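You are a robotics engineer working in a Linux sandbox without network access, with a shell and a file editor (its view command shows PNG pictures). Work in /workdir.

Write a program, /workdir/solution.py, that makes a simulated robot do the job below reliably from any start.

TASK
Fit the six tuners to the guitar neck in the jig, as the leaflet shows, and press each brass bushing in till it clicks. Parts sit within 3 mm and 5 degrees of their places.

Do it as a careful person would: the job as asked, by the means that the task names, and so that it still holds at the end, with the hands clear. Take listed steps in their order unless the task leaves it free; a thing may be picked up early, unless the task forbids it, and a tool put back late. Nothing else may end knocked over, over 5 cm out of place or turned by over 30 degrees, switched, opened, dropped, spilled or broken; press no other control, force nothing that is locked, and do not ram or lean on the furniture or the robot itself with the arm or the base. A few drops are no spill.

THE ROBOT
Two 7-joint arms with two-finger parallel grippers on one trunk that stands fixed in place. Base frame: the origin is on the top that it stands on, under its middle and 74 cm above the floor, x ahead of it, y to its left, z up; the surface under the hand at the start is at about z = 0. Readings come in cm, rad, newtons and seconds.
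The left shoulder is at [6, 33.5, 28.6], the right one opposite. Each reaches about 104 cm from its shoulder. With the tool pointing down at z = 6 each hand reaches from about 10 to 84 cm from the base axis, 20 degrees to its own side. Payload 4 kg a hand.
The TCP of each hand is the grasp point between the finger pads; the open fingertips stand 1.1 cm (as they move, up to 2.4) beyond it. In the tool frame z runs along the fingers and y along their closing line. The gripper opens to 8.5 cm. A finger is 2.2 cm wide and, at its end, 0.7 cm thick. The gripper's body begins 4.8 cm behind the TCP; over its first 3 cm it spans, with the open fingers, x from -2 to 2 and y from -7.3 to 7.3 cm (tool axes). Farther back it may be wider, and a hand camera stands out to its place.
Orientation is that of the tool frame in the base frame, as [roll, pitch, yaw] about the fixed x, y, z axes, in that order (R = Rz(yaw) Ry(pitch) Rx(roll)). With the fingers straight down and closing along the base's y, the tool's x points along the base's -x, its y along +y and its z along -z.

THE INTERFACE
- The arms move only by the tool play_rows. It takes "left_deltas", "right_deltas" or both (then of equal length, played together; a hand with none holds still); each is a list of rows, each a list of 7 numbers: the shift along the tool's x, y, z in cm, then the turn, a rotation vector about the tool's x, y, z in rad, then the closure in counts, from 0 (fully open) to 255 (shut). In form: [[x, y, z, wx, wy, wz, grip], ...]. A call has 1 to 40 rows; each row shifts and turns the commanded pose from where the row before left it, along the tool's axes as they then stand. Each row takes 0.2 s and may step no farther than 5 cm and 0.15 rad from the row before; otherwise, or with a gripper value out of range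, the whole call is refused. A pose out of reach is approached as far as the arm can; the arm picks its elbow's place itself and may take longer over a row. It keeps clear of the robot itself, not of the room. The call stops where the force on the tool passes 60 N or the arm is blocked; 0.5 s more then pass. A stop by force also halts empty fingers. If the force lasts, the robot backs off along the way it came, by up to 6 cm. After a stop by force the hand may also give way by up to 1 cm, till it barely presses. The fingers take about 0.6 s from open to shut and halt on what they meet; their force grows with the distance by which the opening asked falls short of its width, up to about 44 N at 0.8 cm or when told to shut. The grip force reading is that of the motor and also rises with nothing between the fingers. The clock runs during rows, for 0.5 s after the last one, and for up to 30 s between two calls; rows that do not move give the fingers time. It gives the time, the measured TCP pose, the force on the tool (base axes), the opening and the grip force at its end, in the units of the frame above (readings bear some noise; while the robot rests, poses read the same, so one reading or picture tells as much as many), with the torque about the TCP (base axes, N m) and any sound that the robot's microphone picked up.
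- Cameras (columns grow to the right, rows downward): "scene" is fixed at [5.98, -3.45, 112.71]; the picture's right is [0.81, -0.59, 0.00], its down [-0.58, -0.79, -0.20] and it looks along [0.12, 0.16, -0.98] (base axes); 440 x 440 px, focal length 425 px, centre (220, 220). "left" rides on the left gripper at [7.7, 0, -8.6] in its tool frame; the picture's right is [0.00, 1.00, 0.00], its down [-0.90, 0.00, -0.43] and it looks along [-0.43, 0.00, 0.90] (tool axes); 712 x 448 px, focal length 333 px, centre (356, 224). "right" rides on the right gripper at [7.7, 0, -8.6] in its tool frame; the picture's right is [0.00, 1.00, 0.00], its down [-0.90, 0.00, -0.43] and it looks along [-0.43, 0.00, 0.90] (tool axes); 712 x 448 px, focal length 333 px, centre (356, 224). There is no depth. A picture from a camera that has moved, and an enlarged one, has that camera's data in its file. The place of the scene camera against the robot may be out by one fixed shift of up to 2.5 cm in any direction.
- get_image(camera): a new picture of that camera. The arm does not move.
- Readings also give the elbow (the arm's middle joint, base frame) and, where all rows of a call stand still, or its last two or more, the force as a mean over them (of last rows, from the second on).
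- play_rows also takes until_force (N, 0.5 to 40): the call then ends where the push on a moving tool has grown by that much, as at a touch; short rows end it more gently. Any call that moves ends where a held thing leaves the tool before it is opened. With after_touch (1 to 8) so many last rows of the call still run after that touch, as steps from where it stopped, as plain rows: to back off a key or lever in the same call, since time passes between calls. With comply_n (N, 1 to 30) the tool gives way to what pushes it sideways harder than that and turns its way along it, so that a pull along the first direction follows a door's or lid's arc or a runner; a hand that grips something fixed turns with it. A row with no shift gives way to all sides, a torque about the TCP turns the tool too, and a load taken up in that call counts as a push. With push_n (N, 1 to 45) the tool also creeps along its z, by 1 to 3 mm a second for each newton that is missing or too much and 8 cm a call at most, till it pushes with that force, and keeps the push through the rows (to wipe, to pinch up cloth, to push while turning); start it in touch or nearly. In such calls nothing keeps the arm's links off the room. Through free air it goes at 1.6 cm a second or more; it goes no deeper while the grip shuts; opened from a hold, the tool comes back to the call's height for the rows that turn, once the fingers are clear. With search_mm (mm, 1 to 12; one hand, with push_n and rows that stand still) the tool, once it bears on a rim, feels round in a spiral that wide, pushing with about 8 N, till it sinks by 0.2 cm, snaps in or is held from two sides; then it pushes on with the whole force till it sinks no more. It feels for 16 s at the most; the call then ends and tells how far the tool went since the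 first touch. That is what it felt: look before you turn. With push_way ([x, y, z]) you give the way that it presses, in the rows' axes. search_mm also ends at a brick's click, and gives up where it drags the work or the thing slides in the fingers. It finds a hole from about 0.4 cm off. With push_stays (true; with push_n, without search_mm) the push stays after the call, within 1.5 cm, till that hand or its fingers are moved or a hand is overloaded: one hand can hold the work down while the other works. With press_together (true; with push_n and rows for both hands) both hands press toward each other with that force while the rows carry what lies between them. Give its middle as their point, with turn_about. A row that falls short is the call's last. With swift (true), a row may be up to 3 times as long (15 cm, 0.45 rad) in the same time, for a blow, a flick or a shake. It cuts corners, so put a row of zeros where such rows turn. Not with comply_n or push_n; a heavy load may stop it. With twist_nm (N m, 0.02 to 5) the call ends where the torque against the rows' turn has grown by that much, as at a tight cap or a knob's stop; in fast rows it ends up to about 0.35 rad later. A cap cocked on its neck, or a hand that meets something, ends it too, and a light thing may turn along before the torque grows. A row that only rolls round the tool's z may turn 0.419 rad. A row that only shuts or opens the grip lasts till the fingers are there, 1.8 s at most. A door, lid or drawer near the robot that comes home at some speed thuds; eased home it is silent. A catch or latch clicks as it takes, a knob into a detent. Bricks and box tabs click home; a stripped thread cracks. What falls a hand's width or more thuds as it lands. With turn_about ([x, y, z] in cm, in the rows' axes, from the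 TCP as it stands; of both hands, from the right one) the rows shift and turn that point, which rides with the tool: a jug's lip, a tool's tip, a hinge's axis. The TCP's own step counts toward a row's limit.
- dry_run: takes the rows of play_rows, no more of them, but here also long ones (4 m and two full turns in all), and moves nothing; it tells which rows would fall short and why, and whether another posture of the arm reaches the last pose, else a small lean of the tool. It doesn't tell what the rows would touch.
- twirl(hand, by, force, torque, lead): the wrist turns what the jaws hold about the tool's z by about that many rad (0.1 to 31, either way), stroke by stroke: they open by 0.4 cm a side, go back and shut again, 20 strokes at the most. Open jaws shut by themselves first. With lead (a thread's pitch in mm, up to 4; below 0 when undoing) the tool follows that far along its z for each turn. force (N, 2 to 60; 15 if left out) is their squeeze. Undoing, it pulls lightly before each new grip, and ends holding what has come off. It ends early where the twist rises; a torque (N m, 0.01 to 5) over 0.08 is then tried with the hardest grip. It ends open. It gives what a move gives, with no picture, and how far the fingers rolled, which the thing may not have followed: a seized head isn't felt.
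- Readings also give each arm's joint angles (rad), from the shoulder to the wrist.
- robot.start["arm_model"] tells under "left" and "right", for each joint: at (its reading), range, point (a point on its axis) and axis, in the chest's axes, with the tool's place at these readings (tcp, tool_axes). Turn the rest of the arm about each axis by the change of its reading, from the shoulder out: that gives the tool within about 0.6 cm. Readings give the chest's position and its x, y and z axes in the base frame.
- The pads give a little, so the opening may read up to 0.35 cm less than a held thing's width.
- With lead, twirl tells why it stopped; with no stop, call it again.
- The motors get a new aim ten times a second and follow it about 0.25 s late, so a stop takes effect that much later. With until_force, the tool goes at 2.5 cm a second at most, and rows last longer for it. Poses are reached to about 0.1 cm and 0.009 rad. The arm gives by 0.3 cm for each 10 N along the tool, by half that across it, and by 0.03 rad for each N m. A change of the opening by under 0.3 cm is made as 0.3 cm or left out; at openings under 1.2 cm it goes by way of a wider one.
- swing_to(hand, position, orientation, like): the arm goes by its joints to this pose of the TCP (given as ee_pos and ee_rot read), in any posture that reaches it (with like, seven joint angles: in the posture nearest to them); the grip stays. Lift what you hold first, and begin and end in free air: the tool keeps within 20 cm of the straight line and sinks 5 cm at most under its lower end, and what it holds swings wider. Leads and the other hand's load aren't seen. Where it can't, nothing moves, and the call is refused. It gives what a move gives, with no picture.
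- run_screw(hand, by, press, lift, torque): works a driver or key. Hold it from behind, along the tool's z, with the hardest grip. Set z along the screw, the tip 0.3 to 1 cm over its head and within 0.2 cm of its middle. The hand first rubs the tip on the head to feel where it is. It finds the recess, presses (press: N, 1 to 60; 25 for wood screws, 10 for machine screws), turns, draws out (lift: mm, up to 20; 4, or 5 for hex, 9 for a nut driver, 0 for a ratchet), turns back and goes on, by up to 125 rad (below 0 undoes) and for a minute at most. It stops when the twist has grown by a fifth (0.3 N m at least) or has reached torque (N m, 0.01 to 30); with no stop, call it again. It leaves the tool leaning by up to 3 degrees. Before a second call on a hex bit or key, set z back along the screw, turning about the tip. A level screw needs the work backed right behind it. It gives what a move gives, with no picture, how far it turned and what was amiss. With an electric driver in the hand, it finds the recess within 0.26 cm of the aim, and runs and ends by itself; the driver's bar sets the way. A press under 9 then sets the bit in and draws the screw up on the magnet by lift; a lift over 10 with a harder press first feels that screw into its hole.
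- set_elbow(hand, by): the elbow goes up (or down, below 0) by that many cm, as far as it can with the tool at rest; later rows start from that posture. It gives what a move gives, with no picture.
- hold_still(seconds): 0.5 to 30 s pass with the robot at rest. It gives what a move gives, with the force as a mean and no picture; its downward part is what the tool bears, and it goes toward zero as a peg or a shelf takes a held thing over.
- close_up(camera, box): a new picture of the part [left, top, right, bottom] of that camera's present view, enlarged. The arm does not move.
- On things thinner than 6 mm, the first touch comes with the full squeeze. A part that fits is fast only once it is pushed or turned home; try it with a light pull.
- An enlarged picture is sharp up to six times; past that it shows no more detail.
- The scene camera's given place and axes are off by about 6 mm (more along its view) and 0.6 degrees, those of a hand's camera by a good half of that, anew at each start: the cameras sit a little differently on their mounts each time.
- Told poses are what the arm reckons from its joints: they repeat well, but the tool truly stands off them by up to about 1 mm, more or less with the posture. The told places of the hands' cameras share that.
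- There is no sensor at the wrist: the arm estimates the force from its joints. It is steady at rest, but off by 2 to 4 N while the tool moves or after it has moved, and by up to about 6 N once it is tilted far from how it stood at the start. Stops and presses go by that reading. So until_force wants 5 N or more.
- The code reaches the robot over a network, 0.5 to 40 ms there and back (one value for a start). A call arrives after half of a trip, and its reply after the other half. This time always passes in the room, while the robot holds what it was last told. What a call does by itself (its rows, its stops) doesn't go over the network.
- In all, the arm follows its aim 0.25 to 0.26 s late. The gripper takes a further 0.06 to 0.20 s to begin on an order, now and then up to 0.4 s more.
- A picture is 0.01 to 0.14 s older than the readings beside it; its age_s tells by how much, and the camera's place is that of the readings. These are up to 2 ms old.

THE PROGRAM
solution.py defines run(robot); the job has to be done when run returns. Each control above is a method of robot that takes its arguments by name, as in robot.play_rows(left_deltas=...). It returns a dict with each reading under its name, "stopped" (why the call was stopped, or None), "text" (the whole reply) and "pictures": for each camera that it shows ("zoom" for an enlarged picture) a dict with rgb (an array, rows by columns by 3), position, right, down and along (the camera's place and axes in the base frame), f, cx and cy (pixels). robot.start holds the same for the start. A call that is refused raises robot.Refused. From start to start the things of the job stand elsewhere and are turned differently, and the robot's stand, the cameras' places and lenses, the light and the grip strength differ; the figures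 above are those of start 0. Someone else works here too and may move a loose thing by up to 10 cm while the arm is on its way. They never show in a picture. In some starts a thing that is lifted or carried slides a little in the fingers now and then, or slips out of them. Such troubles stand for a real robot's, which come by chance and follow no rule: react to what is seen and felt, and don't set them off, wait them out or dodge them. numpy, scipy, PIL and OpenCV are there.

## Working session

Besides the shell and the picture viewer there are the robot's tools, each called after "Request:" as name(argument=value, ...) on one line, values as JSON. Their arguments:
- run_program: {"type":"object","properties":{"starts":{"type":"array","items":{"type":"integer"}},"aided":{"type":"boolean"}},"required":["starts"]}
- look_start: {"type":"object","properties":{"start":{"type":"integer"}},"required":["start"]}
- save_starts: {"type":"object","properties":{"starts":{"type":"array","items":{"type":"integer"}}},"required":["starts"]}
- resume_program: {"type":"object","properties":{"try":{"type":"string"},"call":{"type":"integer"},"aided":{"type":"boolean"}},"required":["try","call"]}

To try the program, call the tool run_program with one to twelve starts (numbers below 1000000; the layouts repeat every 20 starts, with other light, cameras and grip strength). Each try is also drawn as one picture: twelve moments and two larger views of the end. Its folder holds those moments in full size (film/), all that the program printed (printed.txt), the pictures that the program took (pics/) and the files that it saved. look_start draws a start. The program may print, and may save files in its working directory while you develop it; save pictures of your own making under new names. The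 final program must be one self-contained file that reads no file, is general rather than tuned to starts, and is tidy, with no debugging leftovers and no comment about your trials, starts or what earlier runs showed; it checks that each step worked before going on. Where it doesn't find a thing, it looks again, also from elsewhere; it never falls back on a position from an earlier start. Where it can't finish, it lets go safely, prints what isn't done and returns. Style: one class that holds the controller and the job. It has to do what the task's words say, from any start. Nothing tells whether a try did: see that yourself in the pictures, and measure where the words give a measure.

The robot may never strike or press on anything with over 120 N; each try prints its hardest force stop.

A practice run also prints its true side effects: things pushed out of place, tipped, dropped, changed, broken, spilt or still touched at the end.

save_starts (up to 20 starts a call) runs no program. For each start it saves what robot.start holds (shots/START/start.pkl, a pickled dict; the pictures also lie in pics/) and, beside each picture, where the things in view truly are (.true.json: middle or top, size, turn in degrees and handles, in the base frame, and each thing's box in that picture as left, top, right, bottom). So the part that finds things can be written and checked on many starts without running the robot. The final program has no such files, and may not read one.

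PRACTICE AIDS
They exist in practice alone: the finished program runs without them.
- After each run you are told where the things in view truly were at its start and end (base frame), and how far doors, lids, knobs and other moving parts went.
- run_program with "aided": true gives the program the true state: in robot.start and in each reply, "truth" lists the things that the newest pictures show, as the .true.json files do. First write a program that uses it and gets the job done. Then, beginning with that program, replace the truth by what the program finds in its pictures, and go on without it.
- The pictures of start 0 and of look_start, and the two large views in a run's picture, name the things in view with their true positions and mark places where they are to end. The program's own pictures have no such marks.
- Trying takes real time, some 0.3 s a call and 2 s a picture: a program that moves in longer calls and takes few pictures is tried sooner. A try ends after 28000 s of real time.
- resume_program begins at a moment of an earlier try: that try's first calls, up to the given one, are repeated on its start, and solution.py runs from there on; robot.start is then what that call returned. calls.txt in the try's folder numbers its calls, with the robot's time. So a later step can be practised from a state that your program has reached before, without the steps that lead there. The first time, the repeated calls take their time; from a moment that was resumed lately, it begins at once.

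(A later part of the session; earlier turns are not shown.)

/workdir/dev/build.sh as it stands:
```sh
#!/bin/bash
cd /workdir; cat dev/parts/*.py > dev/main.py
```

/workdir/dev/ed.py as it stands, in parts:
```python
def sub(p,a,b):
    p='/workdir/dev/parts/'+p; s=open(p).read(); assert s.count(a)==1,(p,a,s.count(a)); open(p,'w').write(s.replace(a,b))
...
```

```bash
cd /workdir; ls; wc -l dev/parts/*; cat solution.py
```

```text
dev
pics
runs
shots
solution.py
start0
tab.py
   261 dev/parts/10_head.py
   179 dev/parts/20_shapes.py
    80 dev/parts/25_grips.py
   322 dev/parts/30_vision.py
    19 dev/parts/35_class.py
   258 dev/parts/40_motion.py
   202 dev/parts/50_look.py
   363 dev/parts/60_handle.py
   130 dev/parts/65_neck.py
    81 dev/parts/70_job.py
  1895 total
"""Practice only: opens the fingers at random moments of a carry, to exercise the recovery code."""
import sys
sys.path.insert(0,'/workdir/dev')
from dbg import *
RATE,MOST,NECK_RATE=0.0,1,1.0
class Drop(Dbg):
    drops=0
    def travel(self,hand,goal):
        part=self.held
        if part is None or part.hand!=hand or self.drops>=MOST or np.random.random()>(NECK_RATE if part.kind is NECK else RATE):
            return super().travel(hand,goal)
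        way=[self.posture(hand)]+self.route(hand,goal); u=min(np.random.uniform(0,1.15),1)*(len(way)-1)*.9999; k=int(u)
        for q in way[1:k+1]+[way[k]+(u-k)*(way[k+1]-way[k])]: self.swing(hand,q)
        self.drops+=1
        print('  DROP',part.kind.name,ps(inverse(self.jig)@self.tool(hand)@part.in_hand))
        self.set_opening(hand,part.width+1.0); self.set_opening(hand,0)
        print('!still held'); super().travel(hand,goal)
def run(robot):
    j=Drop(robot); j.do_job(); j.checkpoint()
```

```bash
cd /workdir; cat dev/parts/60_handle.py; cat /tmp/t.py
```

```text
    # ------------------------------------------------------------ handling

    def plan_move(self, part, targets, limit=np.inf):
        """Choose the hand, grip and postures that take the part to one of the targets (pose, extra cost).

        The limit is on the cost of the grip alone: on how slanted, shallow, hidden and hemmed in it is.
        """
        room = self.room_blocks(without=part)
        blocks = {hand: room + self.robot_blocks(hand, self.parking(OTHER[hand])) for hand in HANDS}
        room += self.trunk_blocks()
        close = nearby(room, part.pose[:3, 3], 45)
        solved = {}

        def posture(hand, *goals):
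            key = hand, (np.round(goals, 2) + 0.0).tobytes()
            if key not in solved:
                solved[key] = self.best_posture(hand, goals, hand_balls(2.0), blocks[hand], 0.8)
            return solved[key]

        def takes_for(grip):
            tool = part.pose @ grip.best
            if not in_view(tool, carry(part.pose, part.kind.balance), close):
                return
            failures = sum(distance(tool, old) < 2 and np.linalg.norm(turn_between(tool, old)) < 0.4 for old in self.failed)
            for pose, shallow in grip.poses:
                for play, extra in ((1.6, 0), (0.7, 0.25)) if pads_free(grip, pose) else ():
                    tight, back = way_in(part.pose @ pose, grip.width + play, close)
                    cost = grip.cost + shallow + extra + tight + 0.5 * failures ** 2
                    if cost < limit:
                        yield Record(cost=cost, grip=pose, width=grip.width, opening=grip.width + play, back=back, tight=tight)

        best = None
        for grip in grips_for(part):
            if grip.cost > (limit if best is None else min(limit, best.cost - 0.3)):
                break
            aims = [(target @ grip.roll, extra) for target, extra in targets
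                    if slant(target @ grip.roll @ grip.best) < STEEPEST]
            takes = list(takes_for(grip)) if aims else []
            for target, extra in aims if takes else ():
                take = min(takes, key=lambda take: take.cost + 3 * drop_height(target @ take.grip, grip.width))
                drop = drop_height(target @ take.grip, grip.width)
                first, last = part.pose @ take.grip, shift(z=drop) @ target @ take.grip
                cost = take.cost + extra + 3 * drop + slant_cost(last)
                if best and cost + 0.3 > best.cost or drop > 1 or way_in(last, grip.width + 0.6, room)[0] > 0.5:
                    continue
                for hand in HANDS:
                    start = posture(hand, first @ shift(z=-take.back), first)
                    end = start and posture(hand, shift(z=HOVER) @ last, last)
                    total = end and cost + start[0] + end[0] + 0.15 * np.abs(end[1] - start[1]).max()
                    if end and (not best or total < best.cost):
                        best = Record(**{**vars(take), "cost": total}, hand=hand, target=target, start=start[1], end=end[1])
        return best

    def open_spots(self, part):
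        """A few places on the table with room all round for a slanted hand, the handiest first."""
        grid = carry(self.bench(), [(x, y, 0) for x in range(-30, 21, 3) for y in range(-45, 61, 3)])
        blocks = self.room_blocks(without=part)[len(TABLE):] + self.trunk_blocks()
        room, headroom = (gaps(grid + z * UP, 0, blocks) for z in (0.5, 16))
        spans = np.array([np.linalg.norm((grid - arm.joints[1])[:, :2], axis=1) for arm in self.arms.values()])
        cost = (0.25 * np.linalg.norm(grid - part.pose[:3, 3], axis=1) + np.maximum(np.abs(spans - 44) - 8, 0).min(0)
                + 2 * np.maximum(10 - room, 0) + np.maximum(22 - headroom, 0) + 99 * (room < 5.5)
                + np.maximum(24 - np.linalg.norm(grid, axis=1), 0))
        for _ in range(5):
            spot = grid[cost.argmin()]
            cost += 999 * (np.linalg.norm(grid - spot, axis=1) < 12)
            yield spot

    def plan_staging(self, part):
        """Plan to set an awkward part down in the open: more upright, or else so that it can be righted next."""
        def targets(spot, rests):
            return [(shift(*spot) @ spin(z=k * np.pi / 4) @ rest, 2 * tilt(rest)) for rest in rests for k in range(8)]

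        def righting(part, spot):
            return self.plan_move(part, targets(spot, better))

        spots, rests = list(self.open_spots(part)), [rest for rest, _ in part.kind.rests]
        alike = max(rests, key=lambda rest: rest[2, :3] @ part.pose[2, :3] - abs(tilt(rest) - tilt(part.pose)))
        better = [rest for rest in rests if tilt(rest) < tilt(alike) - 0.6]
        for spot in spots if better else ():
            if plan := righting(part, spot):
                return plan
        for spot in spots:
            if np.linalg.norm(spot - part.pose[:3, 3]) > 8 and self.plan_move(part, targets(spot, [alike])):
                handy = [(pose, cost) for pose, cost in targets(spot, [alike])
                         if not better or righting(Record(kind=part.kind, pose=pose), spot)]
                if plan := self.plan_move(part, handy):
                    return plan
        return None

    def take(self, part, plan, home):
        """Look at the part from close by, grip it and lift it."""
        hand, kind, planned = plan.hand, part.kind, part.pose
        print("plan", kind.name, ps(part.pose), hand, round(plan.cost, 2), ps(plan.grip @ spin(y=np.pi)), "tight", round(plan.tight, 2), plan.back, "t", round(self.reading["t"]))  #D
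        self.failed.append(planned @ plan.grip)
        self.park(OTHER[hand])
        self.set_opening(hand, plan.opening)
        self.travel(hand, plan.start)
        self.way_out[hand] = shift(z=0.5) @ self.aimed[hand]
        if plan.back > HOVER and self.glide(hand, planned @ plan.grip @ shift(z=-HOVER), 1.0, until_force=8):
            raise Setback(f"the hand does not get in to the {kind.name}")
        pose, far = self.examine(hand, kind, carry(planned, kind.mark), planned)
        if pose is None:
            self.forget(part)
            raise Setback(f"the {kind.name} is not where it was")
        part.pose = rolled_like(pose, planned) if kind is BUSHING else pose
        if (distance(part.pose, planned) > 1.5 or np.linalg.norm(turn_between(planned, part.pose)) > 0.3
                or way_in(part.pose @ plan.grip, plan.opening, self.room_blocks(without=part))[0] > plan.tight + 2):
            raise Setback(f"the {kind.name} lies otherwise than was thought")
        stopped = self.glide(hand, part.pose @ plan.grip @ shift(z=-2.5), 1.0, until_force=8)
        self.rest(hand, 1)
        near = self.look(hand, carry(part.pose, kind.shape.edges[:, :3]), 0.8)
        part.pose, support = settle([far, near], kind, part.pose)
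        self.note("near", near, (kind.shape, part.pose), support=support)  #D
        if support < 0.48:
            self.forget(part)
            raise Setback(f"the {kind.name} has moved")
        grip = part.pose @ plan.grip
        if stopped or self.glide(hand, grip, 1.0, until_force=8) or distance(self.tool(hand), grip) > 0.25:
            raise Setback(f"the fingers do not get round the {kind.name}")
        self.set_opening(hand, 0)
        print("  grip", self.opening(hand), ps(inverse(part.pose @ plan.grip) @ self.tool(hand)))  #D
        if not plan.width - 0.3 < self.opening(hand) < plan.width + 0.2:
            self.set_opening(hand, plan.opening)
            raise Setback(f"the grip on the {kind.name} failed")
        self.failed.pop()
        self.hold(part, hand, home or (plan.start, part.pose))
        self.come_out(hand)

    def hold(self, part, hand, home):
        """Note that the hand has the part, and where it can be put down if need be: a posture and a pose."""
        part.hand, part.width, part.in_hand = hand, self.opening(hand), inverse(self.tool(hand)) @ part.pose
        part.home, self.held = home, part

    def let_go(self, spread=0.8):
        part, self.held = self.held, None
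        part.pose = self.tool(part.hand) @ part.in_hand
        self.set_opening(part.hand, part.width + spread)
        self.glide(part.hand, shift(z=4.5) @ self.aimed[part.hand])
        self.rest(part.hand, 1)

    def set_down(self, posture, target):
        """Put the held part down gently."""
        part = self.held
        self.travel(part.hand, posture)
        self.glide(part.hand, shift(z=1.6) @ target @ inverse(part.in_hand))
        self.glide(part.hand, shift(z=-1.9) @ self.aimed[part.hand], 0.2, until_force=6)
        print("  set down", ps(self.tool(part.hand) @ part.in_hand))  #D
        self.let_go()

    def plan_drag(self, part):
        """Choose how to slide a part that is hemmed in, under the fingertips, to where there is more room."""
        room = self.room_blocks(without=part)
        close = nearby(room[len(TABLE):] + self.trunk_blocks(), part.pose[:3, 3], 45)
        points, top = carry(part.pose, part.kind.shape.edges[::5, :3]), carry(part.pose, part.kind.balance)
        top[2] = points[np.linalg.norm((points - top)[:, :2], axis=1) < 0.9, 2].max()
        lengths, turns = np.arange(0, 12.1, 0.5), heading(self.jig) + np.arange(24) * np.pi / 12
        slides = np.array([carry(spin(z=turn), np.outer(lengths, (1, 0, 0))) for turn in turns])
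        free = np.minimum.accumulate(gaps(points + slides[:, :, None] + 0.2 * UP, 0, close).min(2), axis=1)
        gain = np.minimum(gaps(carry(part.pose, part.kind.holds[0].frame[:3, 3]) + slides, 0, close), 4) - 0.08 * lengths
        gain[(free < min(free[0, 0], 0.1) - 0.2) | (lengths < 1)] = -np.inf
        fingers = [(0, 0)] + [(2.6, side * finger) for finger in (1.65, 1.3, 1.0) for side in (-1, 1)]
        tools = [(shift(*top) @ pointing_down(turn, lean) @ shift(aside, finger, -fingertip(opening)), opening)
                 for (opening, finger), lean, aside, turn in product(fingers, (0, 0.2, -0.2, 0.4, -0.4), (0, 0.7, -0.7), turns)]
        tools = [item for item in tools if way_in(*item, close)[0] < 1.5]
        for k in np.argsort(-gain.max(1))[:8]:
            slide = slides[k, gain[k].argmax()]
            for tool, opening in tools if slide.any() else ():
                along = [shift(*share * slide) @ tool for share in np.linspace(0, 1, int(np.linalg.norm(slide)) + 2)]
                if all(way_in(pose, opening, close)[0] < 1.5 for pose in along):
                    goals = tool @ shift(z=-way_in(tool, opening, close)[1]), tool, along[-1]
                    options = [(start, hand) for hand in HANDS if (start := self.best_posture(
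                        hand, goals, hand_balls(opening), room + self.robot_blocks(hand, self.parking(OTHER[hand])), 0.8))]
                    if options:
                        (_, start), hand = min(options, key=lambda option: option[0][0])
                        return Record(hand=hand, start=start, tool=tool, opening=opening, slide=shift(*slide))
        return None

    def drag(self, part):
        """Press lightly on the part and slide it into the open."""
        plan = self.plan_drag(part)
        self.failed.append(part.pose)
        self.forget(part)
        if not plan:
            self.failed.append(part.pose)
            raise Setback(f"there is no way to take the {part.kind.name}")
        hand = plan.hand
        print("plan drag", part.kind.name, ps(part.pose), hand, plan.slide[:2, 3].round(1), ps(plan.tool), "t", round(self.reading["t"]))  #D
        self.park(OTHER[hand])
        self.set_opening(hand, plan.opening)
        self.travel(hand, plan.start)
        self.way_out[hand] = shift(z=0.5) @ self.aimed[hand]
        if self.glide(hand, shift(z=0.8) @ plan.tool, 1.0, until_force=8):
            raise Setback(f"the hand does not get in to the {part.kind.name}")
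        if self.glide(hand, shift(z=-0.4) @ plan.tool, 0.15, until_force=6):
            self.glide(hand, shift(z=-0.2) @ self.aimed[hand])
        print("  touch", ps(inverse(plan.tool) @ self.tool(hand)), self.reading[hand + "_contact_force"])  #D
        self.glide(hand, plan.slide @ self.aimed[hand], 0.4, until_force=15)
        print("  slid", ps(inverse(plan.slide @ plan.tool) @ self.tool(hand)), self.reading[hand + "_contact_force"])  #D
        self.way_out[hand], self.clue = plan.slide @ self.way_out[hand], carry(plan.slide, self.clue)
        self.come_out(hand)

    def stage(self, part):
        """Move an awkward part to where, or turn it so that, it is easier to take."""
        plan = self.plan_staging(part)
        if not plan:
            return self.drag(part)
        self.take(part, plan, home=(plan.end, plan.target))
        self.set_down(*part.home)
        self.forget(part)
        self.scan(plan.hand, self.look(plan.hand))

    def fetch(self, seat):
        """Bring a loose part over the seat; return it, or None if one had to be readied first.

        Parts that are in the way at the nest come first, and those that have given trouble last.
        """
        def rank(part):
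            aside = gaps(carry(part.pose, kind.balls[:, :3]), kind.balls[:, 3], placed(self.jig, NEST_SPACE)).min() > 0
            return (sum(distance(part.pose, old) < 5 for old in self.failed) // 2, aside, tilt(part.pose) > 0.5,
                    distance(part.pose, goal))

        kind, goal = seat.kind, self.jig @ seat.pose
        if not self.loose(kind):
            self.look_round(seat, thorough=True)
            return None
        part = min(self.loose(kind), key=rank)
        targets = [goal] if kind is TUNER else [goal @ shift(z=kind.release) @ spin(z=k * np.pi / 6) for k in range(12)]
        plan = tilt(part.pose) < 0.6 and self.plan_move(part, [(target, 0) for target in targets], 0.6 + 0.07 * seat.attempts)
        if not plan:
            return self.stage(part)
        self.take(part, plan, home=None)
        self.travel(plan.hand, plan.end)
        return part

    # ------------------------------------------------------------- fitting

    def look_at_seat(self, hand, seat):
        """A picture of the seat with its surroundings, and the seat's pose as that picture has it."""
        goal, kind = self.jig @ seat.pose, seat.kind
        base, shape = (self.jig, NEST_SHAPE) if kind is TUNER else (self.jig @ shift(z=NECK_SEAT), HEAD_SHAPE)
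        poses = [goal] if self.held is None else [goal, self.tool(hand) @ self.held.in_hand]
        points = [carry(base, shape.edges[:, :3]), *(carry(pose, kind.shape.edges[:, :3]) for pose in poses)]
        view = self.look(hand, np.vstack(points), 0.5)
        if self.held is not None:
            self.see_held(view)
        things = [(part.kind.shape, part.pose) for part in self.parts if distance(part.pose, goal) < 14]
        seen, support = fit([covered_by(view, *things)], shape, base, (0.15, 0.03, 0.003, 0.008), 0.3)
        if support < 0.35:
            raise Setback(f"the {kind.name}'s seat is not seen clearly")
        goal = seen @ inverse(base) @ goal
        self.note("seat", view, (shape, seen), *([] if self.held is None else [(kind.shape, self.held.pose)]), support=support)  #D
        return view, levelled(goal, goal[2, 3])

    def see_held(self, view):
        """Refine how the part sits in the fingers."""
        part = self.held
        tool, turn = self.tool(part.hand), 0.1 if part.kind is TUNER else 0.001
        snug = fit([view], part.kind.shape, tool @ part.in_hand, (0.2, 0.05, 0.01, turn), 0.2)
        slid = fit([view], part.kind.shape, tool @ part.in_hand, (0.4, 0.3, 0.2, turn), 0.5)
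        part.pose, support = slid if slid[1] > snug[1] + 0.08 else snug
        print("   held", ps(inverse(tool @ part.in_hand) @ part.pose), round(snug[1], 2), round(slid[1], 2))  #D
        if support < 0.52:
            raise Setback(f"the {part.kind.name} sits badly in the fingers")
        part.in_hand = inverse(tool) @ part.pose

    def insert(self, part, seat):
        """Lower the held part into its seat; where it meets the rim instead, try a little to each side."""
        hand, kind = part.hand, part.kind

        def come_over(goal, height):
            if kind is BUSHING:
                goal = rolled_like(goal, self.tool(hand) @ part.in_hand)
            self.glide(hand, shift(z=kind.rim + height) @ goal @ inverse(part.in_hand), 1.5)

        goal, lag = self.look_at_seat(hand, seat)[1], np.zeros(2)
        for probes in (PROBES[:6], PROBES):
            come_over(goal, 0.5 if kind is TUNER else 1.2)
            self.rest(hand, 1)
            view, goal = self.look_at_seat(hand, seat)
            sight = carry(goal, (0, 0, kind.rim)) - view.eye
            for along, across, turn in probes:
                aside = kind.play * carry(spin(z=np.arctan2(sight[1], sight[0])), (along, across, 0))
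                come_over(shift(*aside[:2] - lag) @ goal @ spin(z=0.04 * turn), 0.35)
                bottom = shift(z=kind.release - kind.rim - 0.35) @ self.aimed[hand]
                self.glide(hand, bottom, 0.15, until_force=kind.force)
                height = (self.tool(hand) @ part.in_hand - goal)[2, 3]
                print("   down", (along, across, turn), bool(self.reading["stopped"]), ps(inverse(goal) @ self.tool(hand) @ part.in_hand))  #D
                if height < (kind.rim + max(kind.release, 0)) / 2:
                    return
                lag = (lag + (self.tool(hand) - bottom)[:2, 3]) / 2 if lag.any() else (self.tool(hand) - bottom)[:2, 3]
                self.glide(hand, shift(z=kind.rim + 0.35 - height) @ self.aimed[hand])
                if abs(height - kind.rim + 0.05) > 0.13:
                    # The touch tells the rim's true height, and so how far along the line of sight it lies.
                    goal = shift(*sight / sight[2] * np.clip(height - kind.rim + 0.05, -0.3, 0.3)) @ goal
        raise Setback(f"the {kind.name} does not go into its seat")

    def confirm(self, view, part, seat, goal):
        """Whether the picture shows the part lying in its seat, which it has at the goal."""
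        lifts = (0,) if part.kind is TUNER else (0, 0.3, 0.6)
        pose, support = max((fit([view], part.kind.shape, shift(z=lift) @ goal, (0.1, 0.03, 0.03, 0.05), 0.2) for lift in lifts),
                            key=lambda item: item[1])
        self.note("confirm", view, (part.kind.shape, pose), support=support)  #D
        print("   lies", ps(inverse(goal) @ pose), round(support, 2))  #D
        seated = support > 0.45 and self.sits(part.kind, inverse(goal) @ pose)
        if seated:
            self.occupy(seat, part)
        else:
            self.forget(part)
        return seated

    def fill(self, seat):
        """Fetch a tuner or bushing and fit it."""
        part = self.fetch(seat)
        if part is not None:
            self.insert(part, seat)
            self.let_go()
            self.finish(part.hand, part, seat)

    def revisit(self, seat):
        """Come back to a bushing that lies in its seat but has not clicked."""
        hand = self.nest_hand()
        self.park(OTHER[hand])
        self.set_opening(hand, 2.3)
        above = shift(z=HOVER + 2) @ self.jig @ seat.pose
        self.reach(hand, [above @ pointing_down(k * np.pi / 6) for k in range(12)])
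        self.finish(hand, seat.part, seat)

    def finish(self, hand, part, seat):
        """Check that the part under the hand lies in its seat, and if it is a bushing, press it."""
        view, goal = self.look_at_seat(hand, seat)
        if not self.confirm(view, part, seat, goal):
            self.scan(hand, self.look(hand))
            raise Setback(f"the {part.kind.name} does not lie in its seat")
        if seat.kind is BUSHING:
            self.press(hand, seat, goal)
        else:
            self.check_tuners(view, goal @ inverse(seat.pose))

    def check_tuners(self, view, jig):
        """Make sure that the fitted tuners in the view still lie in their pockets."""
        shown = [seat for seat in self.seats if seat.kind is TUNER and seat.done
                 and visible_edges(view, TUNER.shape, jig @ seat.pose).lengths.sum() > TUNER.outline]
        if not all([self.confirm(view, seat.part, seat, jig @ seat.pose) for seat in shown]):
            raise Setback("a tuner has left its pocket")

    def press(self, hand, seat, goal):
        """Press the bushing with the fingertips, one on each side of the post, till it clicks."""
        self.set_opening(hand, 0.9)
        home = rolled_like(shift(z=BUSHING_HEIGHT + fingertip(0.9)) @ goal @ pointing_down(0), self.tool(hand))
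        clicks = self.clicks
        self.glide(hand, shift(z=1.6) @ home)
        self.glide(hand, home, 0.2, until_force=8)
        print("   touch", ps(inverse(home) @ self.tool(hand)), self.opening(hand))  #D
        for force in (28, 45):
            if self.clicks == clicks and (self.tool(hand) - home)[2, 3] < 0.8:
                self.push(hand, force, 6)
                print("   push", force, ps(inverse(home) @ self.tool(hand)), self.reading[hand + "_contact_force"], self.clicks - clicks, self.opening(hand))  #D
        seat.done = self.clicks > clicks
        self.set_opening(hand, 2.3)
        self.glide(hand, shift(z=4.5) @ self.aimed[hand])
        if not seat.done:
            raise Setback("the bushing has not clicked")

from st import *
j=load('runs/040_start1/t0766.state',1)
part=Record(kind=BUSHING,seat=None,pose=shift(27.62,-11.5,1.1)@spin(x=np.pi)); j.parts.append(part); P=inverse(j.jig)@part.pose
for du in (.3,.4,.6,.8,1.2,1.6):
    part.pose=j.jig@shift(du)@P
    t=time.time(); plan=j.plan_drag(part)
    print(ps(inverse(j.jig)@part.pose),'->',plan and '%s %s %s %s'%(plan.hand,plan.opening,ps(inverse(j.jig)@plan.tool),plan.slide[:3,3]@j.jig[:3,:3]),'%.0fs'%(time.time()-t))
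```

```bash
cd /workdir; cat > /tmp/e.py <<'E'
from ed import *
sub('60_handle.py','''        fingers = [(0, 0)] + [(2.6, side * finger) for finger in (1.65, 1.3, 1.0) for side in (-1, 1)]
''','''        fingers = [(0, 0)] + [(opening, side * finger) for side in (-1, 1)
                              for opening, finger in ((2.6, 1.65), (2.6, 1.3), (2.6, 1.0), (3.3, 1.95))]
''')
E
cat dev/ed.py; dev/pd /tmp/e.py; sh dev/build.sh; dev/pd /tmp/t.py
```

```text
def sub(p,a,b):
    p='/workdir/dev/parts/'+p; s=open(p).read(); assert s.count(a)==1,(p,a,s.count(a)); open(p,'w').write(s.replace(a,b))
def cut(p,a,b,new=''):
    p='/workdir/dev/parts/'+p; s=open(p).read(); assert s.count(a)==1,(p,a,s.count(a)); i=s.index(a); j=s.index(b,i) if b else len(s); open(p,'w').write(s[:i]+new+s[j:])
[-3.32  5.79  1.1 ] y-135.2 t180.0 -> left 2.6 [-3.99  7.16  3.29] y75.0 t168.5 [0. 4. 0.] 8s
[-3.22  5.79  1.1 ] y-135.2 t180.0 -> left 2.6 [-4.    6.72  3.48] y75.0 t180.0 [0. 4. 0.] 8s
[-3.02  5.79  1.1 ] y-135.2 t180.0 -> left 2.6 [-3.57  7.44  3.29] y60.0 t168.5 [1.04 3.86 0.  ] 8s
[-2.82  5.79  1.1 ] y-135.2 t180.0 -> left 2.6 [-3.6   7.04  3.48] y60.0 t180.0 [1.04 3.86 0.  ] 8s
[-2.42  5.79  1.1 ] y-135.2 t180.0 -> left 2.6 [-3.5   7.22  3.48] y60.0 t180.0 [0. 4. 0.] 7s
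[-2.02  5.79  1.1 ] y-135.2 t180.0 -> left 3.3 [-3.97  7.33  2.97] y90.0 t157.1 [0. 4. 0.] 7s
```

```bash
cd /workdir; cat dev/parts/65_neck.py dev/parts/70_job.py dev/parts/35_class.py
```

```text
    # ------------------------------------------------------------ the neck

    def plan_neck(self, neck):
        """Choose how to hold the neck near its balance point, so that it can be brought beside the jig and onto it."""
        room = self.room_blocks(without=neck)
        beside = shift(*11 * self.bench()[:2, 0], 8) @ self.jig
        best = None
        for hand, along, yaw, lean in product(HANDS, (0, 2, -2, 4, -4), (0, np.pi), (0, 0.25, -0.25, 0.5, -0.5)):
            grip = shift(NECK_BALANCE + along, 0, 0.8 + abs(lean)) @ pointing_down(yaw, lean) @ shift(z=-fingertip(4.8))
            cost = 0.3 * abs(along) + 2 * slant_cost(grip) + 4 * (hand == self.nest_hand())
            if best and cost > best.cost or way_in(neck.pose @ grip, 6.6, room)[0] > 0.5:
                continue
            blocks, balls = room + self.robot_blocks(hand, self.parking(OTHER[hand])), hand_balls(6.6)
            start = self.best_posture(hand, [neck.pose @ grip @ shift(z=-HOVER), neck.pose @ grip], balls, blocks)
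            goals = [beside @ grip, *(shift(z=z) @ self.jig @ grip for z in (8, NECK_SEAT))]
            end = start and self.best_posture(hand, goals, balls, blocks, near=start[1])
            if end and (not best or cost + start[0] + end[0] < best.cost):
                best = Record(cost=cost + start[0] + end[0], hand=hand, grip=grip, start=start[1], end=end[1])
        return best

    def nest_hand(self):
        return min(HANDS, key=lambda hand: np.linalg.norm(self.arms[hand].joints[1] - carry(self.jig, (25, 0, 0))))

    def take_neck(self, neck, plan):
        hand = plan.hand
        print("plan neck", ps(neck.pose), hand, round(plan.cost, 2), ps(plan.grip @ spin(y=np.pi)), "t", round(self.reading["t"]))  #D
        self.park(OTHER[hand])
        self.set_opening(hand, 6.6)
        self.travel(hand, plan.start)
        for height in (3, 0):
            view = self.look(hand)
            pose, support = settle_neck(view, neck.pose)
            self.note("neck", view, (NECK.shape, pose), support=support)  #D
            if support < 0.5 or distance(pose @ plan.grip, neck.pose @ plan.grip) > 1:
                self.forget(neck)
                raise Setback("the neck is not where it was")
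            neck.pose = pose
            if self.glide(hand, pose @ plan.grip @ shift(z=-height), 1.0, until_force=10):
                raise Setback("the fingers do not get round the neck")
        self.set_opening(hand, 0)
        self.rest(hand, 3)
        print("  grip", self.opening(hand), self.reading[hand + "_contact_force"], self.reading[hand + "_torque"])  #D
        if not 4.2 < self.opening(hand) < 5.4:
            self.set_opening(hand, 6.6)
            raise Setback("the grip on the neck failed")
        self.hold(neck, hand, (plan.start, neck.pose))
        self.glide(hand, shift(z=5) @ self.aimed[hand], 0.7)
        self.rest(hand, 3)  #D
        print("  lifted", self.opening(hand), self.reading[hand + "_contact_force"], self.reading[hand + "_torque"], ps(self.tool(hand) @ neck.in_hand))  #D

    def watch_jig(self, watcher):
        """Bring the camera over the nest and check the tuners; return the jig's pose as that camera has it."""
        self.set_opening(watcher, FULL_OPENING)
        for yaws in ((0, np.pi), (0.4, -0.4, 2.75, -2.75), (0.8, -0.8, 2.35, -2.35, 1.57, -1.57)):
            try:
                self.look_from(watcher, carry(self.jig, (-3, 0, 7)), 26, yaws=yaws)
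                break
            except Setback:
                if self.held is None or len(yaws) > 4:
                    raise
        things = [(part.kind.shape, part.pose) for part in self.known(TUNER)]
        wide, close = self.look(watcher), self.look(watcher, carry(self.jig, NEST_CORNERS), 2.5)
        nest, support = fit([covered_by(close, *things)], NEST_SHAPE, self.jig, (0.3, 0.05, 0.002, 0.02), 0.3)
        board, backing = fit([wide], JIG_SHAPE, nest, (0.05, 0.02, 0.001, 0.01), 0.3)
        self.note("jig", wide, (NEST_SHAPE, nest), (JIG_SHAPE, board), support=backing)  #D
        if support < 0.35:
            raise Setback("the jig is not seen clearly")
        jig = shift(*nest[:3, 3]) @ spin(z=heading(board if backing > 0.4 else nest))
        self.check_tuners(close, jig)
        return jig

    def watch_neck(self, watcher, pose):
        """Where the neck is that should be near the pose."""
        views = [self.look(watcher), self.look(watcher, carry(pose, HEAD_SHAPE.edges[:, :3]), 2)]
        fits = [fit(views, NECK.shape, pose, (0.5, 0.3, 0.02, 0.02), 0.6)]
        if fits[0][1] < 0.55:
            dips = [pose @ shift(NECK_BALANCE) @ spin(y=dip) @ shift(-NECK_BALANCE) for dip in np.linspace(-0.12, 0.12, 7)]
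            fits.append(locate(views, NECK.shape, dips, 3, (0.5, 0.5, 0.03, 0.02)))
        pose, support = max(fits, key=lambda item: item[1])
        self.note("wide", views[0], (NECK.shape, pose), support=support)  #D
        if support < 0.45:
            raise Setback("the neck is not seen clearly")
        head = carry(pose, (0, 0, HEAD_TOP))
        return shift(*head) @ spin(z=heading(pose)) @ spin(y=-np.arcsin(pose[2, 0])) @ shift(z=-HEAD_TOP)

    def line_up(self, neck, watcher, goal):
        """Move the held neck to the goal, and correct it till the watching camera finds it there."""
        for _ in range(5):
            self.glide(neck.hand, goal @ inverse(neck.in_hand), 1.2)
            self.rest(neck.hand, 3)
            pose = self.watch_neck(watcher, self.tool(neck.hand) @ neck.in_hand)
            neck.in_hand = inverse(self.tool(neck.hand)) @ pose
            head, heel = carry(inverse(goal) @ pose, [(0, 0, 0), (HEEL, 0, 0)])
            print("   head", head.round(2), "heel", heel.round(2))  #D
            if np.linalg.norm(head[:2]) < 0.1 and abs(head[2]) < 0.3 and abs(heel[1]) < 0.15 and abs(heel[2]) < 0.6:
                return

    def seat_neck(self, seat):
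        """Lower the neck over the posts, while the other hand's camera watches its head."""
        if not self.known(NECK):
            return self.look_round(seat, thorough=True)
        neck, = self.known(NECK)
        plan = self.plan_neck(neck)
        if not plan:
            raise Setback("there is no way to take the neck")
        holder, watcher = plan.hand, OTHER[plan.hand]
        self.take_neck(neck, plan)
        self.travel(holder, plan.end)
        jig = self.watch_jig(watcher)
        self.glide(holder, shift(z=8) @ jig @ inverse(neck.in_hand), 1.2)
        for sway in (0, 0, 1, -1, 2, -2):
            goal = jig @ seat.pose @ spin(z=0.003 * sway)
            self.line_up(neck, watcher, shift(z=3.8) @ goal)
            self.glide(holder, shift(z=2.9) @ goal @ inverse(neck.in_hand), 0.4)
            self.glide(holder, shift(z=-0.8) @ goal @ inverse(neck.in_hand), 0.15, until_force=9)
            height = (self.tool(holder) @ neck.in_hand - goal)[2, 3]
            print("   down", sway, ps(inverse(goal) @ self.tool(holder) @ neck.in_hand))  #D
            if height < 0.45:
                break
            self.glide(holder, shift(z=3.8 - height) @ self.aimed[holder], 0.5)
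        else:
            raise Setback("the neck does not go down over the posts")
        self.let_go(spread=1.6)
        neck.pose = self.watch_neck(watcher, goal)
        head, heel = carry(inverse(jig @ seat.pose) @ neck.pose, [(0, 0, 0), (HEEL, 0, 0)])
        print("   final head", head.round(2), "heel", heel.round(2))  #D
        if np.linalg.norm(head[:2]) > 0.25 or head[2] > 0.3 or abs(heel[1]) > 0.6 or heel[2] > 0.8:
            raise Setback("the neck does not lie flat in the jig")
        self.occupy(seat, neck)

    # ------------------------------------------------------------- the job

    def list_seats(self):
        """The places to fill, in the leaflet's order."""
        near = -np.sign(self.jig[:2, 1] @ self.jig[:2, 3])
        rows = [(f"{row} row, place {k + 1}", shift(x, side * y) @ spin(z=-side * np.pi / 2))
                for row, side in (("near", near), ("far", -near)) for k, (x, y) in enumerate(POSTS)]
        steps = ((TUNER, shift(POCKET_MIDDLE, 0, NEST_FLOOR), rows), (NECK, shift(z=NECK_SEAT), [("on the jig", np.eye(4))]),
                 (BUSHING, shift(z=NECK_SEAT + HEAD_TOP - BARREL), rows))
        self.seats = [Record(kind=kind, name=name, pose=pose @ offset, part=None, done=False, attempts=0)
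                      for kind, offset, places in steps for name, pose in places]

    def attempt(self, step, *arguments):
        """Run a step and return whether it went through; after a setback, come clear."""
        try:
            step(*arguments)
            return True
        except (Setback, self.robot.Refused) as reason:
            print(f"Setback: {reason}.")
            print("     at", self.reading["t"])  #D
        with suppress(Setback, self.robot.Refused):
            self.recover()
        return False

    def recover(self):
        """Lift the hands off the work, and put back what is held."""
        for hand in HANDS:
            self.come_out(hand)
        if self.held is not None:
            self.park(OTHER[self.held.hand])
            self.set_down(*self.held.home)

    def prepare(self):
        """Find the jig, learn how the cameras sit and look the bench over; return whether that worked."""
        steps = (self.find_jig,), (self.calibrate, "left"), (self.calibrate, "right"), (self.list_seats,), (self.survey,)
        return all(any(self.attempt(*step) for _ in range(3)) for step in steps)

    def advance(self, seat):
        """Make one attempt at what the seat still needs."""
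        if self.held is not None:
            self.recover()
        elif self.clue is not None and len(self.known(seat.kind)) < seat.kind.count:
            self.look_round(seat, thorough=False)
        elif seat.kind is NECK:
            self.seat_neck(seat)
        elif seat.part is None:
            self.fill(seat)
        else:
            self.revisit(seat)

    def assemble(self):
        while True:
            seat = next((seat for seat in self.seats if not seat.done), None)
            if seat is None or seat.attempts == 30:
                return
            seat.attempts += 1
            self.checkpoint()  #D
            self.attempt(self.advance, seat)

    def put_away(self):
        """Lower what is still held till it rests on something, and let it go."""
        if self.held is not None:
            hand = self.held.hand
            self.glide(hand, shift(z=-self.tool(hand)[2, 3]) @ self.aimed[hand], 0.5, until_force=6)
            self.let_go()

    def do_job(self):
        if self.prepare():
            self.assemble()
        self.attempt(self.put_away)
        for hand in HANDS:
            self.attempt(self.park, hand)
        missing = [f"{seat.kind.name} ({seat.name})" for seat in self.seats if not seat.done]
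        if self.seats and not missing:
            print("The job is done.")
        else:
            print("Not done:", ", ".join(missing) or "the whole job")


def run(robot):
    TunerFitter(robot).do_job()
class TunerFitter:
    """Controls both arms and does the job."""

    def __init__(self, robot):
        self.robot, self.reading = robot, robot.start
        self.arms = {hand: read_arm(robot.start, hand) for hand in HANDS}
        self.aimed = {hand: self.tool(hand) for hand in HANDS}
        self.way_out = dict.fromkeys(HANDS)
        self.closure = dict.fromkeys(HANDS, 0)
        self.mount = {hand: np.zeros(6) for hand in HANDS}
        self.unreached = {hand: [] for hand in HANDS}
        self.lens = {}
        for hand in HANDS:
            view = make_view(robot.start["pictures"][hand], self.mount[hand], self.tool(hand), FULL_OPENING)
            self.lens[hand] = Record(place=inverse(self.tool(hand)) @ view.told, f=view.f, centre=view.centre, size=view.size)
        self.jig = self.held = self.clue = None
        self.fixtures, self.parts, self.seats, self.duds, self.failed = [], [], [], [], []
        self.clicks = 0
```

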